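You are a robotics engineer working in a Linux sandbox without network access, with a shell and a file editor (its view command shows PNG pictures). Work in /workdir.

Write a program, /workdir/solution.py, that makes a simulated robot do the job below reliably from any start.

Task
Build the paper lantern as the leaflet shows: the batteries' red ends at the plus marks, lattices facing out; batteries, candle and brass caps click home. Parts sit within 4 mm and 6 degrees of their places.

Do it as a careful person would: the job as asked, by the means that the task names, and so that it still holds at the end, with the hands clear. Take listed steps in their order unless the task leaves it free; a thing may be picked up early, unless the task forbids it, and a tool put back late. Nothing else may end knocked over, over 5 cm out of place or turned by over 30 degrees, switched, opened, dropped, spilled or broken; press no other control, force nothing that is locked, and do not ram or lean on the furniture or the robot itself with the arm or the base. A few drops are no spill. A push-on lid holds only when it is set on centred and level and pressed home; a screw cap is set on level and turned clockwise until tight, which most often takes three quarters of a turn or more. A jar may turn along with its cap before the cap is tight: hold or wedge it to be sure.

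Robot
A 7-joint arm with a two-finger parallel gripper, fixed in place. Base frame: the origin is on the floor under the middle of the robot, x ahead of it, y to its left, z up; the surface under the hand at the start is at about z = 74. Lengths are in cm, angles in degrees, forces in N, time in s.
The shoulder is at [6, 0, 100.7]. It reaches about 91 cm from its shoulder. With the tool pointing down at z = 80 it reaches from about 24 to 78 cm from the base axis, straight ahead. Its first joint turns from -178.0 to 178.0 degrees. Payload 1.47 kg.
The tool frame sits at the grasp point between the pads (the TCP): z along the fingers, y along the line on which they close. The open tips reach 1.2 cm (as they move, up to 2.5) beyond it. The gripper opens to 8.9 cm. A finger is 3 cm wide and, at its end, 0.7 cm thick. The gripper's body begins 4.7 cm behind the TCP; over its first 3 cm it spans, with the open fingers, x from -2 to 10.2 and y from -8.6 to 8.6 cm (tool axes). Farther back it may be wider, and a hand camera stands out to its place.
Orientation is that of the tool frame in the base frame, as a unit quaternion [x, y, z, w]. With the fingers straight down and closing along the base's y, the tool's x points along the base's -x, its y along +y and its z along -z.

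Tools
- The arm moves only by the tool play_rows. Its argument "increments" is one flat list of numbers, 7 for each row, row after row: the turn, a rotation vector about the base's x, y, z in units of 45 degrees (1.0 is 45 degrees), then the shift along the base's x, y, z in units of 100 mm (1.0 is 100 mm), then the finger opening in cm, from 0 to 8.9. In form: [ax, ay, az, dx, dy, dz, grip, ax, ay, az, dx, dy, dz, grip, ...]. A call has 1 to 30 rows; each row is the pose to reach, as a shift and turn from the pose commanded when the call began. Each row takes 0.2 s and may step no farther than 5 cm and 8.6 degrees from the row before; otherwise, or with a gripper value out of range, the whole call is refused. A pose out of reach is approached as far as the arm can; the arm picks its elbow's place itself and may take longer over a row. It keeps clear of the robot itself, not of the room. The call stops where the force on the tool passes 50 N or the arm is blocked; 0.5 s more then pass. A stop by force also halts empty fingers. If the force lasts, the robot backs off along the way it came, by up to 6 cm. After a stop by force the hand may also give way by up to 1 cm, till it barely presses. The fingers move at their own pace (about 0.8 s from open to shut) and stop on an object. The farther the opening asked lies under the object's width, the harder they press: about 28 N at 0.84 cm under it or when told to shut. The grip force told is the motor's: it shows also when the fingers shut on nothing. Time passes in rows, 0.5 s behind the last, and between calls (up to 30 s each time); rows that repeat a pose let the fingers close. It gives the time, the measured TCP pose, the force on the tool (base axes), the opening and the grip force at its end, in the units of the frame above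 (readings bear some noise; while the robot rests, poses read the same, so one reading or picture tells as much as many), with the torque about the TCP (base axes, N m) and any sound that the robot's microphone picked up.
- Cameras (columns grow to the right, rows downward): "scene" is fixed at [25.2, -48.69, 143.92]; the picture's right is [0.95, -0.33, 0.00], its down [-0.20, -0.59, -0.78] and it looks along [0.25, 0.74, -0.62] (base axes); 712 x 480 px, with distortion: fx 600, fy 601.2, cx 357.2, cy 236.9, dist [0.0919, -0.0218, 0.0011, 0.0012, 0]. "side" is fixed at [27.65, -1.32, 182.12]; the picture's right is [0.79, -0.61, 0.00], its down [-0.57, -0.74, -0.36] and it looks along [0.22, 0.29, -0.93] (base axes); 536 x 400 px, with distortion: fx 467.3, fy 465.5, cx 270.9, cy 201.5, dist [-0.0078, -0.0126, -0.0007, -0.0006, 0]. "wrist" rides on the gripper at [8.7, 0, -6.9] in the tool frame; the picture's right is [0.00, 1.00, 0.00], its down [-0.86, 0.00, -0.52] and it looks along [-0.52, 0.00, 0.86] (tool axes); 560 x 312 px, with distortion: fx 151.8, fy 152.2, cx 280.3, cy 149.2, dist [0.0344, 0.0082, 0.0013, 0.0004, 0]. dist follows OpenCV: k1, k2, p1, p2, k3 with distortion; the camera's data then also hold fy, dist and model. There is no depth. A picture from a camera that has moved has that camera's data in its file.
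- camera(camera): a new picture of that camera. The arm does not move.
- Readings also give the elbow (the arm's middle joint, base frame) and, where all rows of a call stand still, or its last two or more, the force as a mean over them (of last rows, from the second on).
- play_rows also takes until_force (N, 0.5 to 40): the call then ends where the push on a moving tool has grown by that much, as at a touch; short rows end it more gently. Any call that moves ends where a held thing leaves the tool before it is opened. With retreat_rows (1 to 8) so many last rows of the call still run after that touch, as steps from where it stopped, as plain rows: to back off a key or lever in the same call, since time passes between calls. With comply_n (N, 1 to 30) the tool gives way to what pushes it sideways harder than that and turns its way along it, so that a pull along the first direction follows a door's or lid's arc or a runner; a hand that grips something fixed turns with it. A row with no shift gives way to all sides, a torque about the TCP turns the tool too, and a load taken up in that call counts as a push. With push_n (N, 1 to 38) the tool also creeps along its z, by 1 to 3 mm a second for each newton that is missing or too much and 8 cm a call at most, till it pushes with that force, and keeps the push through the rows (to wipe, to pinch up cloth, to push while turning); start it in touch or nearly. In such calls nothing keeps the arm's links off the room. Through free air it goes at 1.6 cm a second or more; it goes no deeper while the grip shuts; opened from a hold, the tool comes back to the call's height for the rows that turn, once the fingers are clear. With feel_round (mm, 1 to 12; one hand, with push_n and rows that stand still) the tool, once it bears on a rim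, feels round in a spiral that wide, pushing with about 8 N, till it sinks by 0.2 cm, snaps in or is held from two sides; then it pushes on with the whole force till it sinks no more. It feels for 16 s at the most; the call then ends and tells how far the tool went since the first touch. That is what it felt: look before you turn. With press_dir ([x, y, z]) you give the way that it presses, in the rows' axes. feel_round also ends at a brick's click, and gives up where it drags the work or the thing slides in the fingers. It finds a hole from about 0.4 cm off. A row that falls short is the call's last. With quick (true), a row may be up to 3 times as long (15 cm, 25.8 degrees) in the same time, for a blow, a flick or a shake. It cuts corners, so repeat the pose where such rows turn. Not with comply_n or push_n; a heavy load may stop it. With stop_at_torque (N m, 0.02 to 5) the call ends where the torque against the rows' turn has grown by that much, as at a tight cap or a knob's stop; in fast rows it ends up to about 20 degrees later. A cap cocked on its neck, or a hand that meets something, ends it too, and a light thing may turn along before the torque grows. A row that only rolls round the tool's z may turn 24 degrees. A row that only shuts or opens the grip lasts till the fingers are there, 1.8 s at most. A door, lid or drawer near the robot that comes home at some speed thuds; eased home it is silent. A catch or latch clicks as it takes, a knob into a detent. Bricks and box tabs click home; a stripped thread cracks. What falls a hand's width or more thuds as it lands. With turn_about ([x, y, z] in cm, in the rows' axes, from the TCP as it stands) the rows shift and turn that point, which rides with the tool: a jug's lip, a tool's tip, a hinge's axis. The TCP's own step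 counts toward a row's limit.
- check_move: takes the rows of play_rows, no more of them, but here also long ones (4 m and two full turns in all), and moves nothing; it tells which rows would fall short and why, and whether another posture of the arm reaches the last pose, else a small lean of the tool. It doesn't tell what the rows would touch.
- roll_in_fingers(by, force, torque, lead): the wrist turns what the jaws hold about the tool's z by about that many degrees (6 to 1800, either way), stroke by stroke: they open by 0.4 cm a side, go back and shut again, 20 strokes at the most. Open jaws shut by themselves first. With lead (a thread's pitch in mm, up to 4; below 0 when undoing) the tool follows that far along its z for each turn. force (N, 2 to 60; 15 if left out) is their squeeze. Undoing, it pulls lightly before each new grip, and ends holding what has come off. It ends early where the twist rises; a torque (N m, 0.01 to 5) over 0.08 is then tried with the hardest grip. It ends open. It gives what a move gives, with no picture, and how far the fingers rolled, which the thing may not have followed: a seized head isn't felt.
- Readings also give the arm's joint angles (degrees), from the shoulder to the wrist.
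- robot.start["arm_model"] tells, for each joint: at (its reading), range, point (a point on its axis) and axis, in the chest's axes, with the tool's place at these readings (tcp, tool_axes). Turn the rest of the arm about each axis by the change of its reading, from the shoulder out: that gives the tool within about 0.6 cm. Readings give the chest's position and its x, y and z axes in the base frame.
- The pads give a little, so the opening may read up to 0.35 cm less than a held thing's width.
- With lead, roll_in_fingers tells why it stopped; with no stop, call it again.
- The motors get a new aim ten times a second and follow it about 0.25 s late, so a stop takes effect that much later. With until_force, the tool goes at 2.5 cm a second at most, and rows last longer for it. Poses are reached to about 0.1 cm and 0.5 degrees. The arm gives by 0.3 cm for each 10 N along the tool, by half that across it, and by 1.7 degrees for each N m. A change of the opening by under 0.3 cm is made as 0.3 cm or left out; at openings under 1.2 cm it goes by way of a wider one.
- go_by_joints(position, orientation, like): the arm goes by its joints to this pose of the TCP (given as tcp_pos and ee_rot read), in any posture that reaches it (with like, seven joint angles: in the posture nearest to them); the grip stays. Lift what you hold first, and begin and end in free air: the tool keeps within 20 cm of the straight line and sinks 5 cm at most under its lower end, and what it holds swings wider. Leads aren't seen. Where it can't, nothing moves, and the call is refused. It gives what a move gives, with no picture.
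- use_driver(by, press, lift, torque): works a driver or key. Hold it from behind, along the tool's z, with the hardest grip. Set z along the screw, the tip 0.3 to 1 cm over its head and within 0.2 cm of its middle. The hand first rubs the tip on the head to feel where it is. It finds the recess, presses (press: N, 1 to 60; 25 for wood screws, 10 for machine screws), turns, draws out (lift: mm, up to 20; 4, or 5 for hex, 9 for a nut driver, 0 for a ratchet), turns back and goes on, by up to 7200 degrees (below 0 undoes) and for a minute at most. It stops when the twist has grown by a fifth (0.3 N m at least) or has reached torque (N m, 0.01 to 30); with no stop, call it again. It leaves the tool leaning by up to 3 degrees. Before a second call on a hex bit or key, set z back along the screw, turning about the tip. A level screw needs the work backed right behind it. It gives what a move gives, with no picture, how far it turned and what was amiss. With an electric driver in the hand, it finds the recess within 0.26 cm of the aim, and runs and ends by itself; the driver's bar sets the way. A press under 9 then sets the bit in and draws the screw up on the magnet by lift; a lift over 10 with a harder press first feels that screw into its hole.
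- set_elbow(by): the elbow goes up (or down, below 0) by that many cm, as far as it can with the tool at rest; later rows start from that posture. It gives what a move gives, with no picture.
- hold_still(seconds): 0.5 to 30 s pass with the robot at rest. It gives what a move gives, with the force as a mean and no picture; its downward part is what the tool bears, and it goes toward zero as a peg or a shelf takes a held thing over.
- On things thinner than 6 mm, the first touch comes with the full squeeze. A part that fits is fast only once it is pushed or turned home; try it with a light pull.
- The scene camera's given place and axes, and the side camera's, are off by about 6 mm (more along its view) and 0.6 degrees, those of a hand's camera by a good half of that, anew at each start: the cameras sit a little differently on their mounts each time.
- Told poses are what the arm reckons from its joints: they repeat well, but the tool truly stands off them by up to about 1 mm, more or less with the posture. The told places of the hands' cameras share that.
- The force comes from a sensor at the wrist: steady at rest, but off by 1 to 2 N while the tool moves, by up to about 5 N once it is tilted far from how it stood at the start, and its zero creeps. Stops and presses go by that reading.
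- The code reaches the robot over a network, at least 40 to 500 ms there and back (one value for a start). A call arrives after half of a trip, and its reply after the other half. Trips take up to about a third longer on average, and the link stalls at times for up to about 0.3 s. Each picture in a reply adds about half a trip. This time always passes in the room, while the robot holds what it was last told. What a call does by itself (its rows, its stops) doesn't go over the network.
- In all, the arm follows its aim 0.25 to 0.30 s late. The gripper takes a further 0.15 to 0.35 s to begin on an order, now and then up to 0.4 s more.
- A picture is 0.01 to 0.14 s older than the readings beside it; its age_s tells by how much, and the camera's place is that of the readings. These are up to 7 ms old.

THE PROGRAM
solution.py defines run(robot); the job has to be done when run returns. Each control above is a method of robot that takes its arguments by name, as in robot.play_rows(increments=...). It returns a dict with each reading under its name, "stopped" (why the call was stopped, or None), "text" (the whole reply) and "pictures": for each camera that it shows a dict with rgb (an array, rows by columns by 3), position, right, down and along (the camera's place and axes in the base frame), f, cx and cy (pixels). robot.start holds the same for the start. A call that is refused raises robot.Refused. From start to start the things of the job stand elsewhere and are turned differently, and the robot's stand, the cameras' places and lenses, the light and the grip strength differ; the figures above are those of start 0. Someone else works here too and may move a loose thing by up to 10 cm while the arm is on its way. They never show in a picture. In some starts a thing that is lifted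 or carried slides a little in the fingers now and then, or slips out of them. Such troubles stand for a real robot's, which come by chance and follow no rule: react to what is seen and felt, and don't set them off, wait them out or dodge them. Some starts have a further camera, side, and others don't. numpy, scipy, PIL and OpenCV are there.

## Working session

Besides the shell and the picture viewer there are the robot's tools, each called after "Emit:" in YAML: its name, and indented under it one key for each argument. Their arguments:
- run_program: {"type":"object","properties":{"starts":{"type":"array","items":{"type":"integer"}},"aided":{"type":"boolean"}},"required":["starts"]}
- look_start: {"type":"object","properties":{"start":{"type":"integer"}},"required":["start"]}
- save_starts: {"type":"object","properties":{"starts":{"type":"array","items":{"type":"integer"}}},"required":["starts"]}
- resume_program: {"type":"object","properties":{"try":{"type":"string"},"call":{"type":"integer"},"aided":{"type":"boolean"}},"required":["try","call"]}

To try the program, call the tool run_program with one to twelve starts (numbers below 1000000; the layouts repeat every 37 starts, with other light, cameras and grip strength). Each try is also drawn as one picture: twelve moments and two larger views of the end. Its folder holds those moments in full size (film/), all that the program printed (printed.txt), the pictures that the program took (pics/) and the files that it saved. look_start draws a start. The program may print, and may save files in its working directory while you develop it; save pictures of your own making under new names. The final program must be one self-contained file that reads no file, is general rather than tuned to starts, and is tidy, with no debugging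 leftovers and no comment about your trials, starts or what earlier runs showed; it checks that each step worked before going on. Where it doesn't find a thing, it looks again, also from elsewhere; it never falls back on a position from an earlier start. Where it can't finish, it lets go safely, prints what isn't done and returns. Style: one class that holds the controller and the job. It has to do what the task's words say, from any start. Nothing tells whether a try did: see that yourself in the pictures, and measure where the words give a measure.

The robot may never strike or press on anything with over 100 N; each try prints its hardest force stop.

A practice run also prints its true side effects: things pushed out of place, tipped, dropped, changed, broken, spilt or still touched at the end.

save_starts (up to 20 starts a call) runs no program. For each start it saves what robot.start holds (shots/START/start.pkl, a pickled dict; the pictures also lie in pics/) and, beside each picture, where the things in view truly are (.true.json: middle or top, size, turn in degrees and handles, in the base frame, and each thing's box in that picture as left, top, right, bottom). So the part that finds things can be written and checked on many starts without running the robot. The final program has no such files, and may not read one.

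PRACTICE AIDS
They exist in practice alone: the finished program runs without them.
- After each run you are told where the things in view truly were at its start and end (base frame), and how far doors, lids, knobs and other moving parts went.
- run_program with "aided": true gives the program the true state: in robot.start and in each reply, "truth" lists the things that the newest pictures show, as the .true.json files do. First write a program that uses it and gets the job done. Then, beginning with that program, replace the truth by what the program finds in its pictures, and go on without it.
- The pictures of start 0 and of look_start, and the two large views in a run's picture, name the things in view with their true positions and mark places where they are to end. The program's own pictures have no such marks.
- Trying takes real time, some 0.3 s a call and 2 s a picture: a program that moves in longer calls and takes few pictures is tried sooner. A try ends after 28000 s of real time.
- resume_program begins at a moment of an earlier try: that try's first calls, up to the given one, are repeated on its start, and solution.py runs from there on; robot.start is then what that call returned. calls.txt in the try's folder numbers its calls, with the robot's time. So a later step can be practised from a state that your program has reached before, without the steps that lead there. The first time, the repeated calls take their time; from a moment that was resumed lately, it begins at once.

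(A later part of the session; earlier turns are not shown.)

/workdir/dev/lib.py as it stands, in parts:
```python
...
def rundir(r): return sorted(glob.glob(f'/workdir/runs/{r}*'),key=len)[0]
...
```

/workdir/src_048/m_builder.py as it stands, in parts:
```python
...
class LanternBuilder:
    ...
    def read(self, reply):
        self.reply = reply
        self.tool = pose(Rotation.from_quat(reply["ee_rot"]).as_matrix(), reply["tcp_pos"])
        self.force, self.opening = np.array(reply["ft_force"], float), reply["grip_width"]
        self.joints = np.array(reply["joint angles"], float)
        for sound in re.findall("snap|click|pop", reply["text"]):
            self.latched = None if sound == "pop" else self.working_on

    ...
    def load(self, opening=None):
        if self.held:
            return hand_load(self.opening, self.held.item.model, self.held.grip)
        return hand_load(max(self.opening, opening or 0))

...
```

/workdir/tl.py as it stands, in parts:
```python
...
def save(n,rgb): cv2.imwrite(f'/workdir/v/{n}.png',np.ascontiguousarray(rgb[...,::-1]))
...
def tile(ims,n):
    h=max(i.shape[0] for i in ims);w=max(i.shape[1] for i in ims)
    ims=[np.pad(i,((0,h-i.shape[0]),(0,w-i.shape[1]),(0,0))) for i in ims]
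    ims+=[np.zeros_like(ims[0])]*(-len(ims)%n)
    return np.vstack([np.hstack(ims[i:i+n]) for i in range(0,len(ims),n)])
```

Emit:
run_program:
  starts: [135,136,137,138,139,140,141,142,143,144]

```text
start 135: the program ran to its end; ended at 1128 s after 538 calls; force stops 0; side effects: none; picture: runs/048_start135/film.png
truly, at the start (base frame, cm): lantern plinth middle [34.7, 41.5, 76.0], turned -143.0 degrees; grooved post middle [49.9, 28.4, 83.0], turned -42.0 degrees; grooved post middle [54.7, 24.1, 83.0], turned -42.0 degrees; grooved post middle [59.5, 19.7, 83.0], turned -42.0 degrees; grooved post middle [64.3, 15.3, 83.0], turned -42.0 degrees; cream lattice panel middle [5.2, 67.7, 80.7], turned -46.0 degrees; red lattice panel middle [15.3, 57.4, 80.7], turned -46.0 degrees; cream lattice panel middle [10.2, 72.6, 80.7], turned -46.0 degrees; red lattice panel middle [20.3, 62.3, 80.7], turned -46.0 degrees; top rail middle [39.3, 10.4, 75.4], turned -42.0 degrees; top rail middle [42.7, 14.1, 75.4], turned -42.0 degrees; top rail middle [46.1, 17.8, 75.4], turned -42.0 degrees; top rail middle [49.4, 21.5, 75.4], turned -42.0 degrees; lantern roof middle [9.6, 44.4, 77.1], turned 90.0 degrees; lantern battery middle [67.6, 7.3, 74.7], turned -139.0 degrees; lantern battery middle [59.2, -4.0, 74.7], turned -10.0 degrees
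truly, at the end (base frame, cm): lantern plinth middle [34.7, 41.5, 76.0], turned -143.0 degrees; grooved post middle [35.9, 50.0, 83.0], turned -144.0 degrees; grooved post middle [43.1, 40.3, 83.0], turned 127.0 degrees; grooved post middle [26.3, 42.8, 83.0], turned -53.0 degrees; grooved post middle [33.4, 33.1, 83.0], turned 36.0 degrees; cream lattice panel middle [38.3, 36.8, 82.7], turned 37.0 degrees; red lattice panel middle [39.4, 45.2, 82.7], turned 126.0 degrees; cream lattice panel middle [31.1, 46.4, 82.7], turned -143.0 degrees; red lattice panel middle [29.9, 38.0, 82.7], turned -54.0 degrees; top rail middle [38.2, 36.7, 89.4], turned 37.0 degrees; top rail middle [31.2, 46.5, 89.4], turned 36.0 degrees; top rail middle [29.9, 38.0, 89.4], turned 126.0 degrees; top rail middle [39.5, 45.2, 89.4], turned 126.0 degrees; lantern roof middle [34.6, 41.6, 91.7], turned 36.0 degrees; lantern battery middle [36.7, 38.8, 77.9], turned -143.0 degrees; lantern battery middle [32.7, 44.3, 77.9], turned -143.0 degrees
The lantern is built.

start 136: the program ran to its end; ended at 1188 s after 670 calls; force stops 0; side effects: none; picture: runs/048_start136/film.png
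truly, at the start (base frame, cm): lantern plinth middle [45.1, 30.8, 76.0], turned 166.0 degrees; grooved post middle [68.6, 22.6, 83.0], turned -51.0 degrees; grooved post middle [72.7, 17.6, 83.0], turned -51.0 degrees; grooved post middle [76.8, 12.6, 83.0], turned -51.0 degrees; grooved post middle [81.0, 7.6, 83.0], turned -51.0 degrees; cream lattice panel middle [21.7, 60.3, 80.7], turned -46.0 degrees; red lattice panel middle [31.8, 50.0, 80.7], turned -46.0 degrees; cream lattice panel middle [26.7, 65.2, 80.7], turned -46.0 degrees; red lattice panel middle [36.8, 54.9, 80.7], turned -46.0 degrees; top rail middle [55.5, 6.4, 75.4], turned -51.0 degrees; top rail middle [59.4, 9.5, 75.4], turned -51.0 degrees; top rail middle [63.3, 12.7, 75.4], turned -51.0 degrees; top rail middle [67.1, 15.9, 75.4], turned -51.0 degrees; lantern roof middle [24.2, 42.8, 77.1], turned -46.0 degrees; lantern battery middle [72.1, 6.2, 75.5], turned -151.0 degrees; lantern battery middle [69.6, -1.8, 75.9], turned -51.0 degrees
truly, at the end (base frame, cm): lantern plinth middle [45.1, 30.8, 76.0], turned 166.0 degrees; grooved post middle [52.4, 35.2, 83.0], turned 166.0 degrees; grooved post middle [40.7, 38.1, 83.0], turned -104.0 degrees; grooved post middle [49.5, 23.5, 83.1], turned 76.0 degrees; grooved post middle [37.8, 26.4, 83.0], turned -14.0 degrees; cream lattice panel middle [43.7, 25.0, 82.7], turned -14.0 degrees; red lattice panel middle [50.9, 29.4, 82.7], turned 76.0 degrees; cream lattice panel middle [46.6, 36.7, 82.7], turned 166.0 degrees; red lattice panel middle [39.3, 32.3, 82.7], turned -104.0 degrees; top rail middle [43.7, 25.0, 89.4], turned -14.0 degrees; top rail middle [46.6, 36.6, 89.4], turned -14.0 degrees; top rail middle [39.3,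 32.2, 89.4], turned 76.0 degrees; top rail middle [51.0, 29.4, 89.4], turned 76.0 degrees; lantern roof middle [45.1, 30.9, 91.7], turned -14.0 degrees; lantern battery middle [45.9, 34.1, 78.0], turned 166.0 degrees; lantern battery middle [44.3, 27.5, 77.9], turned 166.0 degrees
The lantern is built.

start 137: the program ran to its end; ended at 1076 s after 594 calls; force stops 0; side effects: none; picture: runs/048_start137/film.png
truly, at the start (base frame, cm): lantern plinth middle [60.3, -9.0, 76.0], turned -13.0 degrees; grooved post middle [67.3, -28.3, 83.0], turned -93.0 degrees; grooved post middle [67.0, -34.8, 83.0], turned -93.0 degrees; grooved post middle [66.7, -41.3, 83.0], turned -93.0 degrees; grooved post middle [66.4, -47.7, 83.0], turned -93.0 degrees; cream lattice panel middle [61.5, 27.6, 80.7], turned -81.0 degrees; red lattice panel middle [63.8, 13.4, 80.7], turned -81.0 degrees; cream lattice panel middle [68.4, 28.7, 80.7], turned -81.0 degrees; red lattice panel middle [70.7, 14.5, 80.7], turned -81.0 degrees; top rail middle [46.7, -31.7, 75.4], turned -93.0 degrees; top rail middle [51.8, -29.3, 75.4], turned 99.0 degrees; top rail middle [56.7, -32.1, 75.4], turned -93.0 degrees; top rail middle [61.7, -32.3, 75.4], turned -93.0 degrees; lantern roof middle [53.3, 10.1, 77.1], turned 147.0 degrees; lantern battery middle [58.6, -53.2, 74.7], turned -17.0 degrees; lantern battery middle [48.0, -51.0, 75.5], turned -107.0 degrees
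truly, at the end (base frame, cm): lantern plinth middle [60.3, -9.0, 76.0], turned -13.0 degrees; grooved post middle [67.5, -4.5, 83.0], turned 167.0 degrees; grooved post middle [64.8, -16.2, 83.1], turned 77.0 degrees; grooved post middle [55.8, -1.8, 83.1], turned -103.0 degrees; grooved post middle [53.1, -13.5, 83.0], turned -14.0 degrees; cream lattice panel middle [59.0, -14.8, 82.7], turned -13.0 degrees; red lattice panel middle [66.1, -10.4, 82.7], turned 77.0 degrees; cream lattice panel middle [61.6, -3.1, 82.7], turned 167.0 degrees; red lattice panel middle [54.5, -7.6, 82.7], turned -104.0 degrees; top rail middle [58.9, -14.9, 89.4], turned -13.0 degrees; top rail middle [61.6, -3.2, 89.4], turned 166.0 degrees; top rail middle [54.4, -7.6, 89.4], turned 77.0 degrees; top rail middle [66.1, -10.4, 89.4], turned 77.0 degrees; lantern roof middle [60.2, -9.0, 91.7], turned 166.0 degrees; lantern battery middle [59.6, -12.3, 77.9], turned -13.0 degrees; lantern battery middle [61.1, -5.7, 78.0], turned -13.0 degrees
The lantern is built.

start 138: the program ran to its end; ended at 1056 s after 584 calls; force stops 0; side effects: none; picture: runs/048_start138/film.png
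truly, at the start (base frame, cm): lantern plinth middle [45.4, 0.6, 76.0], turned -88.0 degrees; grooved post middle [49.6, -17.4, 83.0], turned -90.0 degrees; grooved post middle [49.6, -23.9, 83.0], turned -90.0 degrees; grooved post middle [49.6, -30.4, 83.0], turned -90.0 degrees; grooved post middle [49.6, -36.9, 83.0], turned -90.0 degrees; cream lattice panel middle [39.7, 37.4, 80.7], turned -85.0 degrees; red lattice panel middle [40.9, 23.1, 80.7], turned -85.0 degrees; cream lattice panel middle [46.7, 38.0, 80.7], turned -85.0 degrees; red lattice panel middle [47.9, 23.7, 80.7], turned -85.0 degrees; top rail middle [29.2, -21.7, 75.4], turned -90.0 degrees; top rail middle [34.2, -21.7, 75.4], turned -90.0 degrees; top rail middle [39.2, -21.7, 75.4], turned -90.0 degrees; top rail middle [44.2, -21.7, 75.4], turned -90.0 degrees; lantern roof middle [30.2, 25.7, 77.1], turned -95.0 degrees; lantern battery middle [27.0, -37.0, 75.5], turned -100.0 degrees; lantern battery middle [44.2, -33.5, 75.5], turned -137.0 degrees
truly, at the end (base frame, cm): lantern plinth middle [45.4, 0.6, 76.0], turned -88.0 degrees; grooved post middle [51.1, 6.8, 83.1], turned -178.0 degrees; grooved post middle [51.6, -5.2, 83.1], turned 92.0 degrees; grooved post middle [39.6, -5.7, 83.1], turned 2.0 degrees; grooved post middle [39.1, 6.3, 83.1], turned -88.0 degrees; cream lattice panel middle [39.4, 0.3, 82.7], turned -88.0 degrees; red lattice panel middle [45.6, -5.4, 82.7], turned 2.0 degrees; cream lattice panel middle [51.4, 0.8, 82.7], turned 92.0 degrees; red lattice panel middle [45.1, 6.6, 82.7], turned -178.0 degrees; top rail middle [39.4, 0.4, 89.4], turned -87.0 degrees; top rail middle [51.4, 0.8, 89.4], turned -88.0 degrees; top rail middle [45.1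, 6.5, 89.4], turned 2.0 degrees; top rail middle [45.6, -5.4, 89.4], turned 2.0 degrees; lantern roof middle [45.3, 0.6, 91.7], turned -178.0 degrees; lantern battery middle [42.0, 0.4, 77.9], turned -88.0 degrees; lantern battery middle [48.8, 0.8, 77.9], turned -88.0 degrees
The lantern is built.

start 139: the program ran to its end; ended at 1091 s after 559 calls; force stops 0; side effects: none; picture: runs/048_start139/film.png
truly, at the start (base frame, cm): lantern plinth middle [48.7, 28.4, 76.0], turned 138.0 degrees; grooved post middle [66.5, 17.9, 83.0], turned -54.0 degrees; grooved post middle [70.3, 12.7, 83.0], turned -54.0 degrees; grooved post middle [74.2, 7.4, 83.0], turned -54.0 degrees; grooved post middle [78.0, 2.2, 83.0], turned -54.0 degrees; cream lattice panel middle [18.3, 56.6, 80.7], turned -42.0 degrees; red lattice panel middle [29.0, 46.9, 80.7], turned -42.0 degrees; cream lattice panel middle [23.0, 61.8, 80.7], turned -42.0 degrees; red lattice panel middle [33.7, 52.1, 80.7], turned -42.0 degrees; top rail middle [52.6, 2.4, 75.4], turned -54.0 degrees; top rail middle [56.6, 5.4, 75.4], turned -54.0 degrees; top rail middle [60.6, 8.3, 75.4], turned -54.0 degrees; top rail middle [64.7, 11.3, 75.4], turned -54.0 degrees; lantern roof middle [21.8, 39.3, 77.1], turned -42.0 degrees; lantern battery middle [63.2, -3.9, 75.5], turned 47.0 degrees; lantern battery middle [72.3, -9.4, 75.2], turned 151.0 degrees
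truly, at the end (base frame, cm): lantern plinth middle [48.7, 28.4, 76.0], turned 138.0 degrees; grooved post middle [57.2, 28.8, 83.0], turned 138.0 degrees; grooved post middle [48.3, 36.9, 83.0], turned -132.0 degrees; grooved post middle [49.1, 19.9, 83.0], turned 48.0 degrees; grooved post middle [40.3, 28.0, 83.0], turned -42.0 degrees; cream lattice panel middle [44.7, 24.0, 82.7], turned -42.0 degrees; red lattice panel middle [53.2, 24.4, 82.7], turned 48.0 degrees; cream lattice panel middle [52.8, 32.9, 82.7], turned 138.0 degrees; red lattice panel middle [44.4, 32.5, 82.7], turned -132.0 degrees; top rail middle [44.7, 23.9, 89.4], turned -42.0 degrees; top rail middle [52.8, 32.8, 89.4], turned -42.0 degrees; top rail middle [44.3, 32.4, 89.4], turned 48.0 degrees; top rail middle [53.2, 24.4, 89.4], turned 48.0 degrees; lantern roof middle [48.7, 28.3, 91.7], turned -43.0 degrees; lantern battery middle [46.5, 25.8, 77.9], turned 138.0 degrees; lantern battery middle [51.1, 30.9, 77.9], turned 138.0 degrees
The lantern is built.

start 140: the program ran to its end; ended at 1228 s after 691 calls; force stops 0; side effects: none; picture: runs/048_start140/film.png
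truly, at the start (base frame, cm): lantern plinth middle [49.3, 0.5, 76.0], turned -89.0 degrees; grooved post middle [51.9, -14.4, 83.0], turned -89.0 degrees; grooved post middle [52.0, -20.9, 83.0], turned -89.0 degrees; grooved post middle [52.0, -27.4, 83.0], turned -89.0 degrees; grooved post middle [52.1, -33.9, 83.0], turned -89.0 degrees; cream lattice panel middle [48.8, 39.5, 80.7], turned -99.0 degrees; red lattice panel middle [46.6, 25.2, 80.7], turned -99.0 degrees; cream lattice panel middle [55.8, 38.4, 80.7], turned -99.0 degrees; red lattice panel middle [53.6, 24.2, 80.7], turned -99.0 degrees; top rail middle [30.5, -19.4, 75.4], turned 82.0 degrees; top rail middle [36.8, -8.5, 75.3], turned 88.0 degrees; top rail middle [41.5, -18.8, 75.4], turned -89.0 degrees; top rail middle [46.5, -18.8, 75.4], turned -89.0 degrees; lantern roof middle [38.2, 23.2, 77.1], turned -93.0 degrees; lantern battery middle [42.2, -40.2, 75.1], turned 112.0 degrees; lantern battery middle [31.2, -38.4, 75.5], turned -56.0 degrees
truly, at the end (base frame, cm): lantern plinth middle [49.3, 0.5, 76.0], turned -89.0 degrees; grooved post middle [55.2, 6.6, 83.0], turned -179.0 degrees; grooved post middle [55.5, -5.3, 83.0], turned 91.0 degrees; grooved post middle [43.5, -5.7, 83.0], turned 1.0 degrees; grooved post middle [43.2, 6.3, 83.1], turned -89.0 degrees; cream lattice panel middle [43.3, 0.3, 82.7], turned -89.0 degrees; red lattice panel middle [49.5, -5.5, 82.7], turned 1.0 degrees; cream lattice panel middle [55.3, 0.6, 82.7], turned 92.0 degrees; red lattice panel middle [49.2, 6.5, 82.7], turned -179.0 degrees; top rail middle [55.3, 0.6, 89.4], turned -89.0 degrees; top rail middle [43.3, 0.3, 89.4], turned 91.0 degrees; top rail middle [49.2, 6.5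, 89.4], turned 1.0 degrees; top rail middle [49.5, -5.5, 89.4], turned 2.0 degrees; lantern roof middle [49.3, 0.5, 91.7], turned -179.0 degrees; lantern battery middle [52.7, 0.7, 77.9], turned -89.0 degrees; lantern battery middle [45.9, 0.5, 77.9], turned -89.0 degrees
The lantern is built.

start 141: the program ran to its end; ended at 1025 s after 576 calls; force stops 0; side effects: none; picture: runs/048_start141/film.png
truly, at the start (base frame, cm): lantern plinth middle [43.4, 46.8, 76.0], turned 166.0 degrees; grooved post middle [61.5, 33.3, 83.0], turned -45.0 degrees; grooved post middle [66.1, 28.7, 83.0], turned -45.0 degrees; grooved post middle [70.7, 24.1, 83.0], turned -45.0 degrees; grooved post middle [75.3, 19.5, 83.0], turned -45.0 degrees; cream lattice panel middle [17.4, 70.2, 80.7], turned -44.0 degrees; red lattice panel middle [27.7, 60.2, 80.7], turned -44.0 degrees; cream lattice panel middle [22.3, 75.2, 80.7], turned -44.0 degrees; red lattice panel middle [32.6, 65.2, 80.7], turned -44.0 degrees; top rail middle [46.2, 16.6, 75.4], turned 129.0 degrees; top rail middle [53.7, 19.3, 75.4], turned -45.0 degrees; top rail middle [57.2, 22.9, 75.4], turned -45.0 degrees; top rail middle [60.7, 26.4, 75.4], turned -45.0 degrees; lantern roof middle [19.1, 54.0, 77.1], turned -131.0 degrees; lantern battery middle [59.2, 1.1, 75.1], turned 7.0 degrees; lantern battery middle [65.0, 13.8, 75.5], turned -148.0 degrees
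truly, at the end (base frame, cm): lantern plinth middle [43.4, 46.8, 76.0], turned 166.0 degrees; grooved post middle [39.0, 54.1, 83.0], turned -104.0 degrees; grooved post middle [50.6, 51.2, 83.0], turned 166.0 degrees; grooved post middle [47.8, 39.6, 83.0], turned 76.0 degrees; grooved post middle [36.1, 42.4, 83.0], turned -13.0 degrees; cream lattice panel middle [44.8, 52.7, 82.7], turned 167.0 degrees; red lattice panel middle [49.2, 45.4, 82.7], turned 76.0 degrees; cream lattice panel middle [41.9, 41.0, 82.7], turned -14.0 degrees; red lattice panel middle [37.6, 48.3, 82.7], turned -104.0 degrees; top rail middle [41.9, 41.0, 89.4], turned 166.0 degrees; top rail middle [44.8, 52.7, 89.4], turned -14.0 degrees; top rail middle [37.5, 48.3, 89.4], turned 76.0 degrees; top rail middle [49.2, 45.4, 89.4], turned 76.0 degrees; lantern roof middle [43.2, 46.9, 91.7], turned 166.0 degrees; lantern battery middle [42.6, 43.5, 77.9], turned 166.0 degrees; lantern battery middle [44.3, 50.1, 77.9], turned 166.0 degrees
The lantern is built.

start 142: the program ran to its end; ended at 1165 s after 554 calls; force stops 0; side effects: none; picture: runs/048_start142/film.png
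truly, at the start (base frame, cm): lantern plinth middle [35.9, -0.5, 76.0], turned 68.0 degrees; grooved post middle [48.3, -17.5, 83.0], turned -90.0 degrees; grooved post middle [48.3, -24.0, 83.0], turned -90.0 degrees; grooved post middle [48.2, -30.5, 83.0], turned -90.0 degrees; grooved post middle [48.2, -37.0, 83.0], turned -90.0 degrees; cream lattice panel middle [40.9, 37.4, 80.7], turned -91.0 degrees; red lattice panel middle [40.7, 23.0, 80.7], turned -91.0 degrees; cream lattice panel middle [47.9, 37.3, 80.7], turned -91.0 degrees; red lattice panel middle [47.7, 22.9, 80.7], turned -91.0 degrees; top rail middle [25.4, -22.5, 75.4], turned 78.0 degrees; top rail middle [32.9, -21.7, 75.4], turned -90.0 degrees; top rail middle [37.9, -21.8, 75.4], turned -90.0 degrees; top rail middle [42.9, -21.8, 75.4], turned -90.0 degrees; lantern roof middle [28.4, 21.5, 77.1], turned -54.0 degrees; lantern battery middle [24.2, -43.8, 74.7], turned 169.0 degrees; lantern battery middle [33.5, -36.9, 75.9], turned -90.0 degrees
truly, at the end (base frame, cm): lantern plinth middle [35.9, -0.5, 76.0], turned 68.0 degrees; grooved post middle [43.7, 2.9, 83.1], turned 158.0 degrees; grooved post middle [39.2, -8.3, 83.1], turned 68.0 degrees; grooved post middle [32.6, 7.3, 83.0], turned -112.0 degrees; grooved post middle [28.1, -3.8, 83.1], turned -22.0 degrees; cream lattice panel middle [41.5, -2.7, 82.7], turned 68.0 degrees; red lattice panel middle [33.6, -6.0, 82.7], turned -22.0 degrees; cream lattice panel middle [30.3, 1.8, 82.7], turned -112.0 degrees; red lattice panel middle [38.2, 5.1, 82.7], turned 158.0 degrees; top rail middle [30.4, 1.8, 89.4], turned -112.0 degrees; top rail middle [41.5, -2.7, 89.4], turned 68.0 degrees; top rail middle [33.7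, -6.0, 89.4], turned -22.0 degrees; top rail middle [38.2, 5.1, 89.4], turned -22.0 degrees; lantern roof middle [35.8, -0.4, 91.7], turned -112.0 degrees; lantern battery middle [32.7, 0.7, 77.9], turned 68.0 degrees; lantern battery middle [39.1, -1.6, 77.9], turned 68.0 degrees
The lantern is built.

start 143: the program ran to its end; ended at 1005 s after 547 calls; force stops 0; side effects: none; picture: runs/048_start143/film.png
truly, at the start (base frame, cm): lantern plinth middle [48.2, 3.3, 76.0], turned 95.0 degrees; grooved post middle [54.8, -14.6, 83.0], turned -89.0 degrees; grooved post middle [54.8, -21.1, 83.0], turned -89.0 degrees; grooved post middle [54.9, -27.6, 83.0], turned -89.0 degrees; grooved post middle [55.0, -34.1, 83.0], turned -89.0 degrees; cream lattice panel middle [46.3, 43.7, 80.7], turned -90.0 degrees; red lattice panel middle [46.3, 29.3, 80.7], turned -90.0 degrees; cream lattice panel middle [53.3, 43.7, 80.7], turned -90.0 degrees; red lattice panel middle [53.3, 29.3, 80.7], turned -90.0 degrees; top rail middle [34.4, -19.1, 75.4], turned -89.0 degrees; top rail middle [39.4, -19.0, 75.4], turned -89.0 degrees; top rail middle [44.4, -19.0, 75.4], turned -89.0 degrees; top rail middle [49.4, -18.9, 75.4], turned -89.0 degrees; lantern roof middle [35.8, 29.5, 77.1], turned -90.0 degrees; lantern battery middle [39.4, -40.1, 75.2], turned 99.0 degrees; lantern battery middle [27.9, -29.5, 74.7], turned 99.0 degrees
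truly, at the end (base frame, cm): lantern plinth middle [48.2, 3.3, 76.0], turned 95.0 degrees; grooved post middle [53.7, 9.7, 83.0], turned -175.0 degrees; grooved post middle [54.7, -2.2, 83.1], turned 95.0 degrees; grooved post middle [42.7, -3.2, 83.0], turned 5.0 degrees; grooved post middle [41.8, 8.8, 83.0], turned -86.0 degrees; cream lattice panel middle [42.2, 2.8, 82.7], turned -86.0 degrees; red lattice panel middle [48.7, -2.7, 82.7], turned 5.0 degrees; cream lattice panel middle [54.2, 3.7, 82.7], turned 95.0 degrees; red lattice panel middle [47.8, 9.3, 82.7], turned -175.0 degrees; top rail middle [42.3, 2.8, 89.4], turned -86.0 degrees; top rail middle [54.2, 3.8, 89.4], turned -86.0 degrees; top rail middle [47.8, 9.3, 89.4], turned 5.0 degrees; top rail middle [48.7, -2.7, 89.4], turned 4.0 degrees; lantern roof middle [48.3, 3.2, 91.7], turned -176.0 degrees; lantern battery middle [51.6, 3.6, 77.9], turned 95.0 degrees; lantern battery middle [44.8, 2.9, 78.0], turned 95.0 degrees
The lantern is built.

start 144: the program ran to its end; ended at 1110 s after 604 calls; force stops 0; side effects: none; picture: runs/048_start144/film.png
truly, at the start (base frame, cm): lantern plinth middle [39.5, 44.0, 76.0], turned -69.0 degrees; grooved post middle [61.1, 28.0, 83.0], turned -38.0 degrees; grooved post middle [66.2, 24.0, 83.0], turned -38.0 degrees; grooved post middle [71.4, 20.0, 83.0], turned -38.0 degrees; grooved post middle [76.5, 16.0, 83.0], turned -38.0 degrees; cream lattice panel middle [12.4, 67.2, 80.7], turned -45.0 degrees; red lattice panel middle [22.6, 57.0, 80.7], turned -45.0 degrees; cream lattice panel middle [17.4, 72.1, 80.7], turned -45.0 degrees; red lattice panel middle [27.6, 62.0, 80.7], turned -45.0 degrees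; top rail middle [52.0, 9.2, 75.4], turned -38.0 degrees; top rail middle [55.1, 13.1, 75.4], turned -38.0 degrees; top rail middle [58.1, 17.1, 75.4], turned -38.0 degrees; top rail middle [61.2, 21.1, 75.4], turned -38.0 degrees; lantern roof middle [18.6, 48.7, 77.1], turned -45.0 degrees; lantern battery middle [63.2, -0.8, 75.7], turned 55.0 degrees; lantern battery middle [85.1, 10.6, 74.7], turned -80.0 degrees
truly, at the end (base frame, cm): lantern plinth middle [39.6, 44.0, 76.0], turned -69.0 degrees; grooved post middle [47.3, 40.5, 83.0], turned 111.0 degrees; grooved post middle [31.8, 47.5, 83.0], turned -69.0 degrees; grooved post middle [36.1, 36.3, 83.0], turned 21.0 degrees; grooved post middle [43.1, 51.8, 83.0], turned -159.0 degrees; cream lattice panel middle [45.2, 46.1, 82.7], turned 111.0 degrees; red lattice panel middle [41.7, 38.4, 82.7], turned 21.0 degrees; cream lattice panel middle [33.9, 41.9, 82.7], turned -69.0 degrees; red lattice panel middle [37.5, 49.6, 82.7], turned -159.0 degrees; top rail middle [34.0, 41.9, 89.4], turned 111.0 degrees; top rail middle [45.2, 46.2, 89.4], turned 110.0 degrees; top rail middle [41.7, 38.4, 89.4], turned 21.0 degrees; top rail middle [37.5, 49.7, 89.4], turned 21.0 degrees; lantern roof middle [39.6, 44.0, 91.7], turned -69.0 degrees; lantern battery middle [42.7, 45.3, 77.9], turned -69.0 degrees; lantern battery middle [36.4, 42.9, 77.9], turned -69.0 degrees
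The lantern is built.
```

```bash
cd /workdir && cmp solution.py final_048.py && echo same; cat dev/verify.py; ls runs | grep 048; ls runs/048_start135 runs/048_start135/film; for s in 135 136 137 138 139 140 141 142 143 144; do echo "== $s"; cat runs/048_start$s/printed.txt | tail -5; done
```

```text
same
"per final run: batteries/candle view and the last views of the lantern"
exec(open('/workdir/dev/lib.py').read())
import re
def crop(f,P,half,size=250):
    p=_js.load(open(f[:-3]+'json')); R=np.c_[p['right'],p['down'],p['along']]; l=R.T@(P-p['position']); c=l[:2]/l[2]*p['f']+(p['cx'],p['cy']); h=int(min(150,half*p['f']/l[2]))
    im=cv2.imread(f)[...,::-1]; lo=np.clip(c-h,0,(560-2*h,312-2*h)).astype(int); a=cv2.resize(im[lo[1]:lo[1]+2*h,lo[0]:lo[0]+2*h],(size,size),interpolation=cv2.INTER_CUBIC)
    return (255*(a/max(120,np.percentile(a,99.5))).clip(0,1)**.8).astype(np.uint8)
ims=[]
for arg in sys.argv[2:]:
    s,x,y=arg.split(','); P=np.array([float(x),float(y),77]); d=rundir(f'{sys.argv[1]}_start{s}'); fs=sorted(glob.glob(d+'/pics/*wrist.png'),key=lambda f:int(f.split('/')[-1].split('_')[0]))
    cam=[np.array(_js.load(open(f[:-3]+'json'))['position']) for f in fs]
    over=[f for f,c in zip(fs,cam) if np.linalg.norm((c-P)[:2])<19 and 96<c[2]<104]
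    early=[f for f in over if int(f.split('/')[-1].split('_')[0])>.3*int(fs[-1].split('/')[-1].split('_')[0])][0]
    a=crop(early,P,9); cv2.putText(a,s,(3,18),0,.6,(255,255,255),2)
    ims+=[a,crop(fs[-1],P+(0,0,12),12)]
save('t1',tile(ims,6))
048_start135
048_start136
048_start137
048_start138
048_start139
048_start140
048_start141
048_start142
048_start143
048_start144
runs/048_start135:
calls.txt
film
film.png
pics
printed.txt
solution.py

runs/048_start135/film:
00_0s.png
01_45s.png
02_102s.png
03_149s.png
04_204s.png
05_284s.png
06_353s.png
07_492s.png
08_680s.png
09_838s.png
10_981s.png
11_1128s.png
== 135
The lantern is built.
== 136
The lantern is built.
== 137
The lantern is built.
== 138
The lantern is built.
== 139
The lantern is built.
== 140
The lantern is built.
== 141
The lantern is built.
== 142
The lantern is built.
== 143
The lantern is built.
== 144
The lantern is built.
```

```bash
cd /workdir
python dev/verify.py 048 135,34.7,41.5 136,45.1,30.8 137,60.3,-9.0 138,45.4,0.6 139,48.7,28.4 140,49.3,0.5 141,43.4,46.8 142,35.9,-0.5 143,48.2,3.3 144,39.5,44.0; ls -la v/t1.png; head -20 runs/048_start135/calls.txt; tail -5 runs/048_start135/calls.txt
```

```text
-rw-r--r-- 1 agent agent 1884165 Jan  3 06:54 v/t1.png
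1 1.2 s play_rows
2 3.7 s go_by_joints
3 8.0 s play_rows
4 12.3 s play_rows
5 12.6 s camera
6 15.5 s play_rows
7 15.8 s camera
8 18.7 s play_rows
9 19.0 s camera
10 21.9 s play_rows
11 22.2 s camera
12 31.0 s play_rows
13 32.2 s play_rows
14 32.6 s camera
15 34.8 s go_by_joints
16 38.5 s play_rows
17 38.8 s camera
18 41.1 s play_rows
19 41.5 s camera
20 45.4 s play_rows
534 1121.8 s play_rows
535 1123.6 s play_rows
536 1125.7 s play_rows
537 1126.0 s camera
538 1127.9 s play_rows
```

View /workdir/runs/048_start135/film.png

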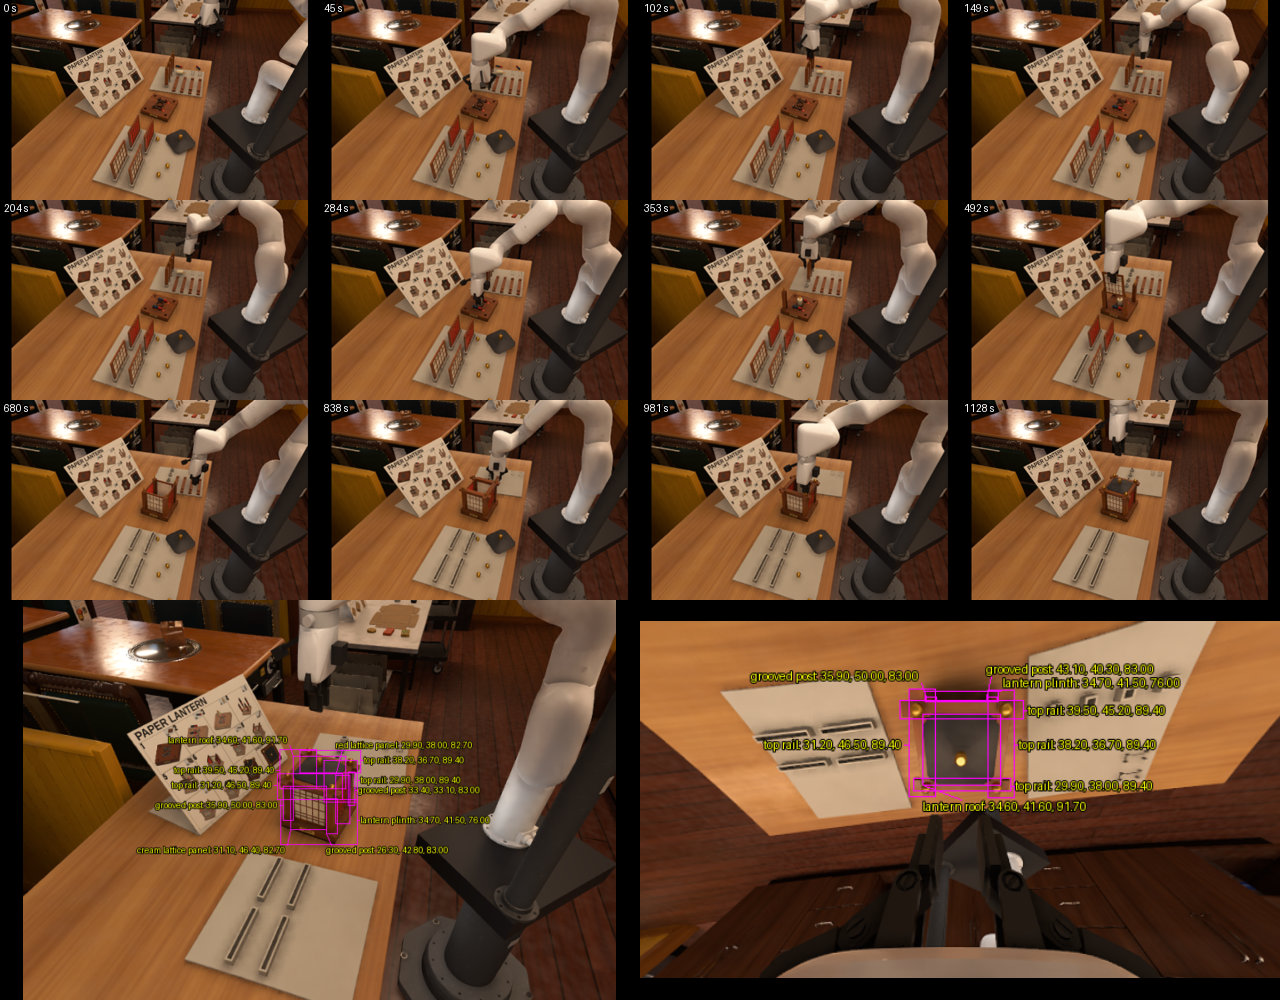

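View /workdir/v/t1.png

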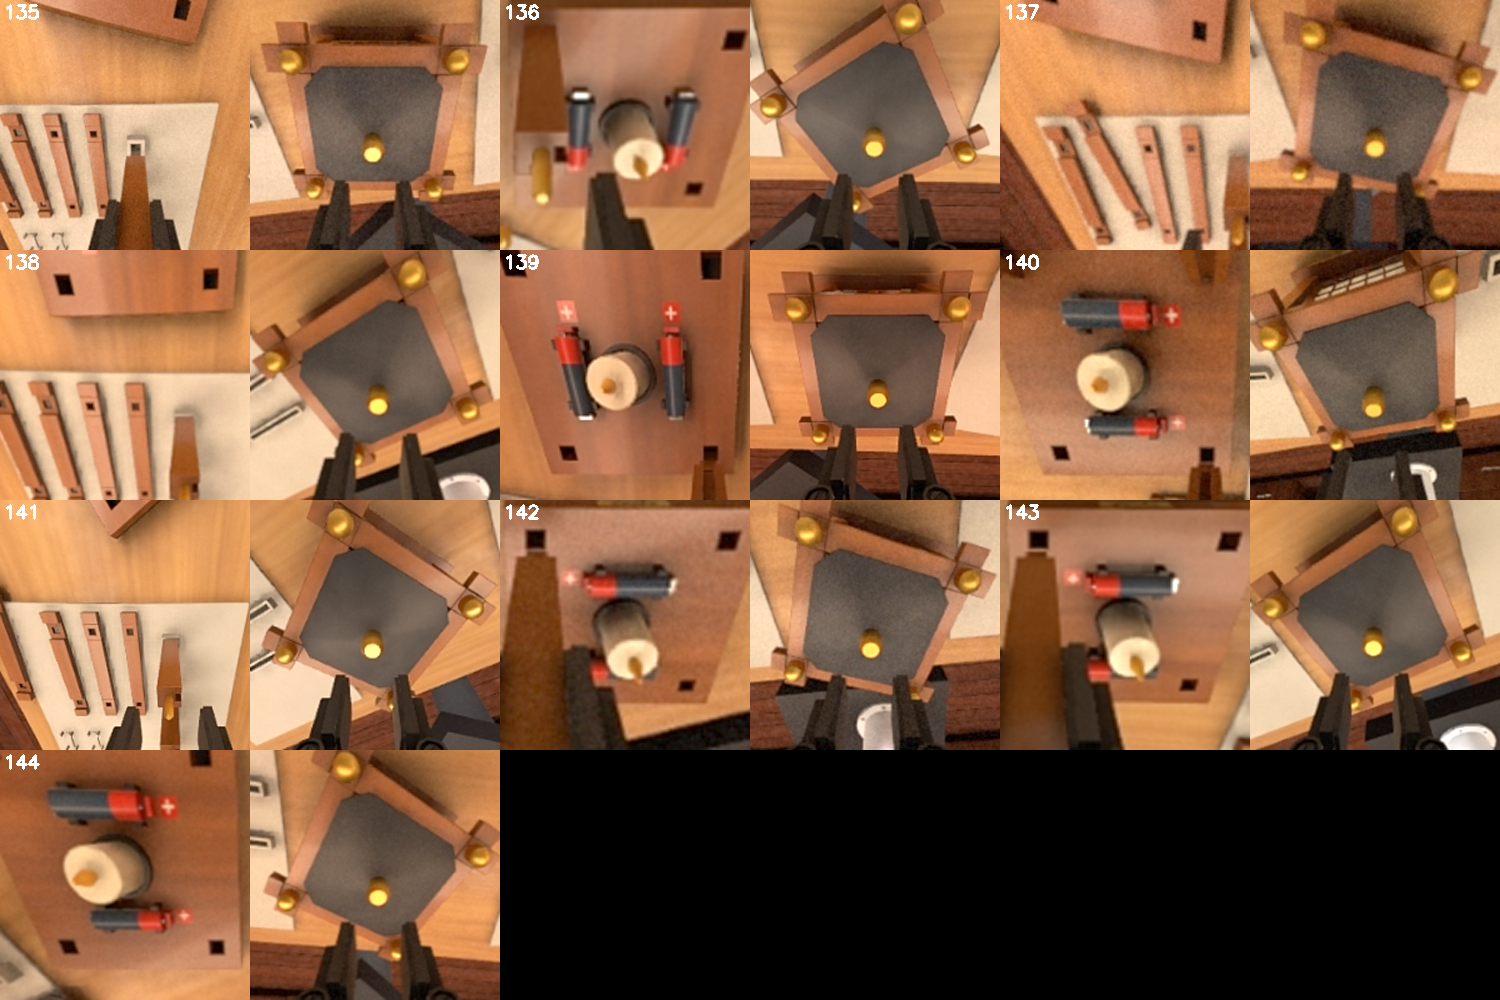

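```bash
cd /workdir && cat > dev/t90.py <<'EOF'
exec(open('/workdir/dev/lib.py').read())
def crop(f,P,half,size=250):
    p=_js.load(open(f[:-3]+'json')); R=np.c_[p['right'],p['down'],p['along']]; l=R.T@(P-p['position']); c=l[:2]/l[2]*p['f']+(p['cx'],p['cy']); h=int(min(150,half*p['f']/l[2]))
    im=cv2.imread(f)[...,::-1]; lo=np.clip(c-h,0,(560-2*h,312-2*h)).astype(int); a=cv2.resize(im[lo[1]:lo[1]+2*h,lo[0]:lo[0]+2*h],(size,size),interpolation=cv2.INTER_CUBIC)
    return (255*(a/max(120,np.percentile(a,99.5))).clip(0,1)**.8).astype(np.uint8)
def pix(f,P):
    p=_js.load(open(f[:-3]+'json')); R=np.c_[p['right'],p['down'],p['along']]; l=R.T@(P-p['position']); return l[:2]/l[2]*p['f']+(p['cx'],p['cy']), l[2], np.array(p['position'])
ims=[]
for arg in sys.argv[2:]:
    s,x,y=arg.split(','); P=np.array([float(x),float(y),77]); d=rundir(f'{sys.argv[1]}_start{s}'); fs=sorted(glob.glob(d+'/pics/*wrist.png'),key=lambda f:int(f.split('/')[-1].split('_')[0]))
    n=lambda f:int(f.split('/')[-1].split('_')[0]); last=n(fs[-1])
    good=[f for f in fs if .3*last<n(f)<.9*last and 0<pix(f,P)[1]<34 and 150<pix(f,P)[0][0]<410 and 45<pix(f,P)[0][1]<230 and np.linalg.norm((pix(f,P)[2]-P)[:2])<14]
    pick=[good[int(i)] for i in np.linspace(0,len(good)-1,4)]
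    for f in pick:
        a=crop(f,P,9); cv2.putText(a,f'{s}:{n(f)}',(3,18),0,.6,(255,255,255),2); ims.append(a)
    for f in fs[-2:]:
        a=crop(f,P+(0,0,12),12); cv2.putText(a,f'{s}:{n(f)}',(3,18),0,.6,(255,255,255),2); ims.append(a)
save('t1',tile(ims,6))
EOF
python dev/t90.py 048 135,34.7,41.5 137,60.3,-9.0 138,45.4,0.6 141,43.4,46.8 142,35.9,-0.5
cat > dev/t91.py <<'EOF'
import numpy as np
R={135:((34.7,41.5,-143),[(35.9,50.0,83.0,-144),(43.1,40.3,83.0,127),(26.3,42.8,83.0,-53),(33.4,33.1,83.0,36)],[(38.3,36.8,82.7,37),(39.4,45.2,82.7,126),(31.1,46.4,82.7,-143),(29.9,38.0,82.7,-54)],[(38.2,36.7,89.4,37),(31.2,46.5,89.4,36),(29.9,38.0,89.4,126),(39.5,45.2,89.4,126)],(34.6,41.6,91.7,36),[(36.7,38.8,77.9,-143),(32.7,44.3,77.9,-143)]),
136:((45.1,30.8,166),[(52.4,35.2,83.0,166),(40.7,38.1,83.0,-104),(49.5,23.5,83.1,76),(37.8,26.4,83.0,-14)],[(43.7,25.0,82.7,-14),(50.9,29.4,82.7,76),(46.6,36.7,82.7,166),(39.3,32.3,82.7,-104)],[(43.7,25.0,89.4,-14),(46.6,36.6,89.4,-14),(39.3,32.2,89.4,76),(51.0,29.4,89.4,76)],(45.1,30.9,91.7,-14),[(45.9,34.1,78.0,166),(44.3,27.5,77.9,166)]),
137:((60.3,-9.0,-13),[(67.5,-4.5,83.0,167),(64.8,-16.2,83.1,77),(55.8,-1.8,83.1,-103),(53.1,-13.5,83.0,-14)],[(59.0,-14.8,82.7,-13),(66.1,-10.4,82.7,77),(61.6,-3.1,82.7,167),(54.5,-7.6,82.7,-104)],[(58.9,-14.9,89.4,-13),(61.6,-3.2,89.4,166),(54.4,-7.6,89.4,77),(66.1,-10.4,89.4,77)],(60.2,-9.0,91.7,166),[(59.6,-12.3,77.9,-13),(61.1,-5.7,78.0,-13)]),
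138:((45.4,0.6,-88),[(51.1,6.8,83.1,-178),(51.6,-5.2,83.1,92),(39.6,-5.7,83.1,2),(39.1,6.3,83.1,-88)],[(39.4,0.3,82.7,-88),(45.6,-5.4,82.7,2),(51.4,0.8,82.7,92),(45.1,6.6,82.7,-178)],[(39.4,0.4,89.4,-87),(51.4,0.8,89.4,-88),(45.1,6.5,89.4,2),(45.6,-5.4,89.4,2)],(45.3,0.6,91.7,-178),[(42.0,0.4,77.9,-88),(48.8,0.8,77.9,-88)]),
139:((48.7,28.4,138),[(57.2,28.8,83.0,138),(48.3,36.9,83.0,-132),(49.1,19.9,83.0,48),(40.3,28.0,83.0,-42)],[(44.7,24.0,82.7,-42),(53.2,24.4,82.7,48),(52.8,32.9,82.7,138),(44.4,32.5,82.7,-132)],[(44.7,23.9,89.4,-42),(52.8,32.8,89.4,-42),(44.3,32.4,89.4,48),(53.2,24.4,89.4,48)],(48.7,28.3,91.7,-43),[(46.5,25.8,77.9,138),(51.1,30.9,77.9,138)]),
140:((49.3,0.5,-89),[(55.2,6.6,83.0,-179),(55.5,-5.3,83.0,91),(43.5,-5.7,83.0,1),(43.2,6.3,83.1,-89)],[(43.3,0.3,82.7,-89),(49.5,-5.5,82.7,1),(55.3,0.6,82.7,92),(49.2,6.5,82.7,-179)],[(55.3,0.6,89.4,-89),(43.3,0.3,89.4,91),(49.2,6.5,89.4,1),(49.5,-5.5,89.4,2)],(49.3,0.5,91.7,-179),[(52.7,0.7,77.9,-89),(45.9,0.5,77.9,-89)]),
141:((43.4,46.8,166),[(39.0,54.1,83.0,-104),(50.6,51.2,83.0,166),(47.8,39.6,83.0,76),(36.1,42.4,83.0,-13)],[(44.8,52.7,82.7,167),(49.2,45.4,82.7,76),(41.9,41.0,82.7,-14),(37.6,48.3,82.7,-104)],[(41.9,41.0,89.4,166),(44.8,52.7,89.4,-14),(37.5,48.3,89.4,76),(49.2,45.4,89.4,76)],(43.2,46.9,91.7,166),[(42.6,43.5,77.9,166),(44.3,50.1,77.9,166)]),
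142:((35.9,-0.5,68),[(43.7,2.9,83.1,158),(39.2,-8.3,83.1,68),(32.6,7.3,83.0,-112),(28.1,-3.8,83.1,-22)],[(41.5,-2.7,82.7,68),(33.6,-6.0,82.7,-22),(30.3,1.8,82.7,-112),(38.2,5.1,82.7,158)],[(30.4,1.8,89.4,-112),(41.5,-2.7,89.4,68),(33.7,-6.0,89.4,-22),(38.2,5.1,89.4,-22)],(35.8,-0.4,91.7,-112),[(32.7,0.7,77.9,68),(39.1,-1.6,77.9,68)]),
143:((48.2,3.3,95),[(53.7,9.7,83.0,-175),(54.7,-2.2,83.1,95),(42.7,-3.2,83.0,5),(41.8,8.8,83.0,-86)],[(42.2,2.8,82.7,-86),(48.7,-2.7,82.7,5),(54.2,3.7,82.7,95),(47.8,9.3,82.7,-175)],[(42.3,2.8,89.4,-86),(54.2,3.8,89.4,-86),(47.8,9.3,89.4,5),(48.7,-2.7,89.4,4)],(48.3,3.2,91.7,-176),[(51.6,3.6,77.9,95),(44.8,2.9,78.0,95)]),
144:((39.6,44.0,-69),[(47.3,40.5,83.0,111),(31.8,47.5,83.0,-69),(36.1,36.3,83.0,21),(43.1,51.8,83.0,-159)],[(45.2,46.1,82.7,111),(41.7,38.4,82.7,21),(33.9,41.9,82.7,-69),(37.5,49.6,82.7,-159)],[(34.0,41.9,89.4,111),(45.2,46.2,89.4,110),(41.7,38.4,89.4,21),(37.5,49.7,89.4,21)],(39.6,44.0,91.7,-69),[(42.7,45.3,77.9,-69),(36.4,42.9,77.9,-69)])}
w=lambda a,m:(a+m/2)%m-m/2
for s,(p,posts,panels,rails,roof,bats) in R.items():
    c,sn=np.cos(np.radians(p[2])),np.sin(np.radians(p[2])); L=lambda q:np.array([[c,sn],[-sn,c]])@(np.array(q[:2])-p[:2])
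    d=[];a=[]
    for q in posts: d.append(np.linalg.norm(abs(L(q))-6)); a.append(w(q[3]-p[2],90))
    for q in panels+rails: d.append(np.linalg.norm(np.sort(abs(L(q)))-(0,6))); a.append(w(q[3]-p[2],90))
    d.append(np.linalg.norm(L(roof))); a.append(w(roof[3]-p[2],90))
    for q in bats: d.append(np.linalg.norm(abs(L(q))-(0,3.4))); a.append(w(q[3]-p[2],360))
    face=[int(round(w(np.degrees(np.arctan2(q[1]-p[1],q[0]-p[0]))-q[3],360))) for q in panels]
    print(s,'max mm %.1f'%(10*max(d)),'max deg',max(map(abs,a)),'panel facing',face)
EOF
python dev/t91.py
```

```text
135 max mm 2.4 max deg 1.0 panel facing [-90, -88, -91, -90]
136 max mm 1.0 max deg 0.0 panel facing [-90, -90, -90, -91]
137 max mm 1.0 max deg 1.0 panel facing [-90, -91, -89, -90]
138 max mm 1.3 max deg 1.0 panel facing [-89, -90, -90, -89]
139 max mm 1.8 max deg 1.0 panel facing [-90, -90, -90, -92]
140 max mm 1.4 max deg 1.0 panel facing [-89, -89, -91, -90]
141 max mm 2.2 max deg 1.0 panel facing [-90, -90, -91, -91]
142 max mm 1.8 max deg 0.0 panel facing [-89, -91, -90, -90]
143 max mm 1.4 max deg 1.0 panel facing [-89, -90, -91, -91]
144 max mm 1.2 max deg 1.0 panel facing [-90, -90, -91, -90]
```

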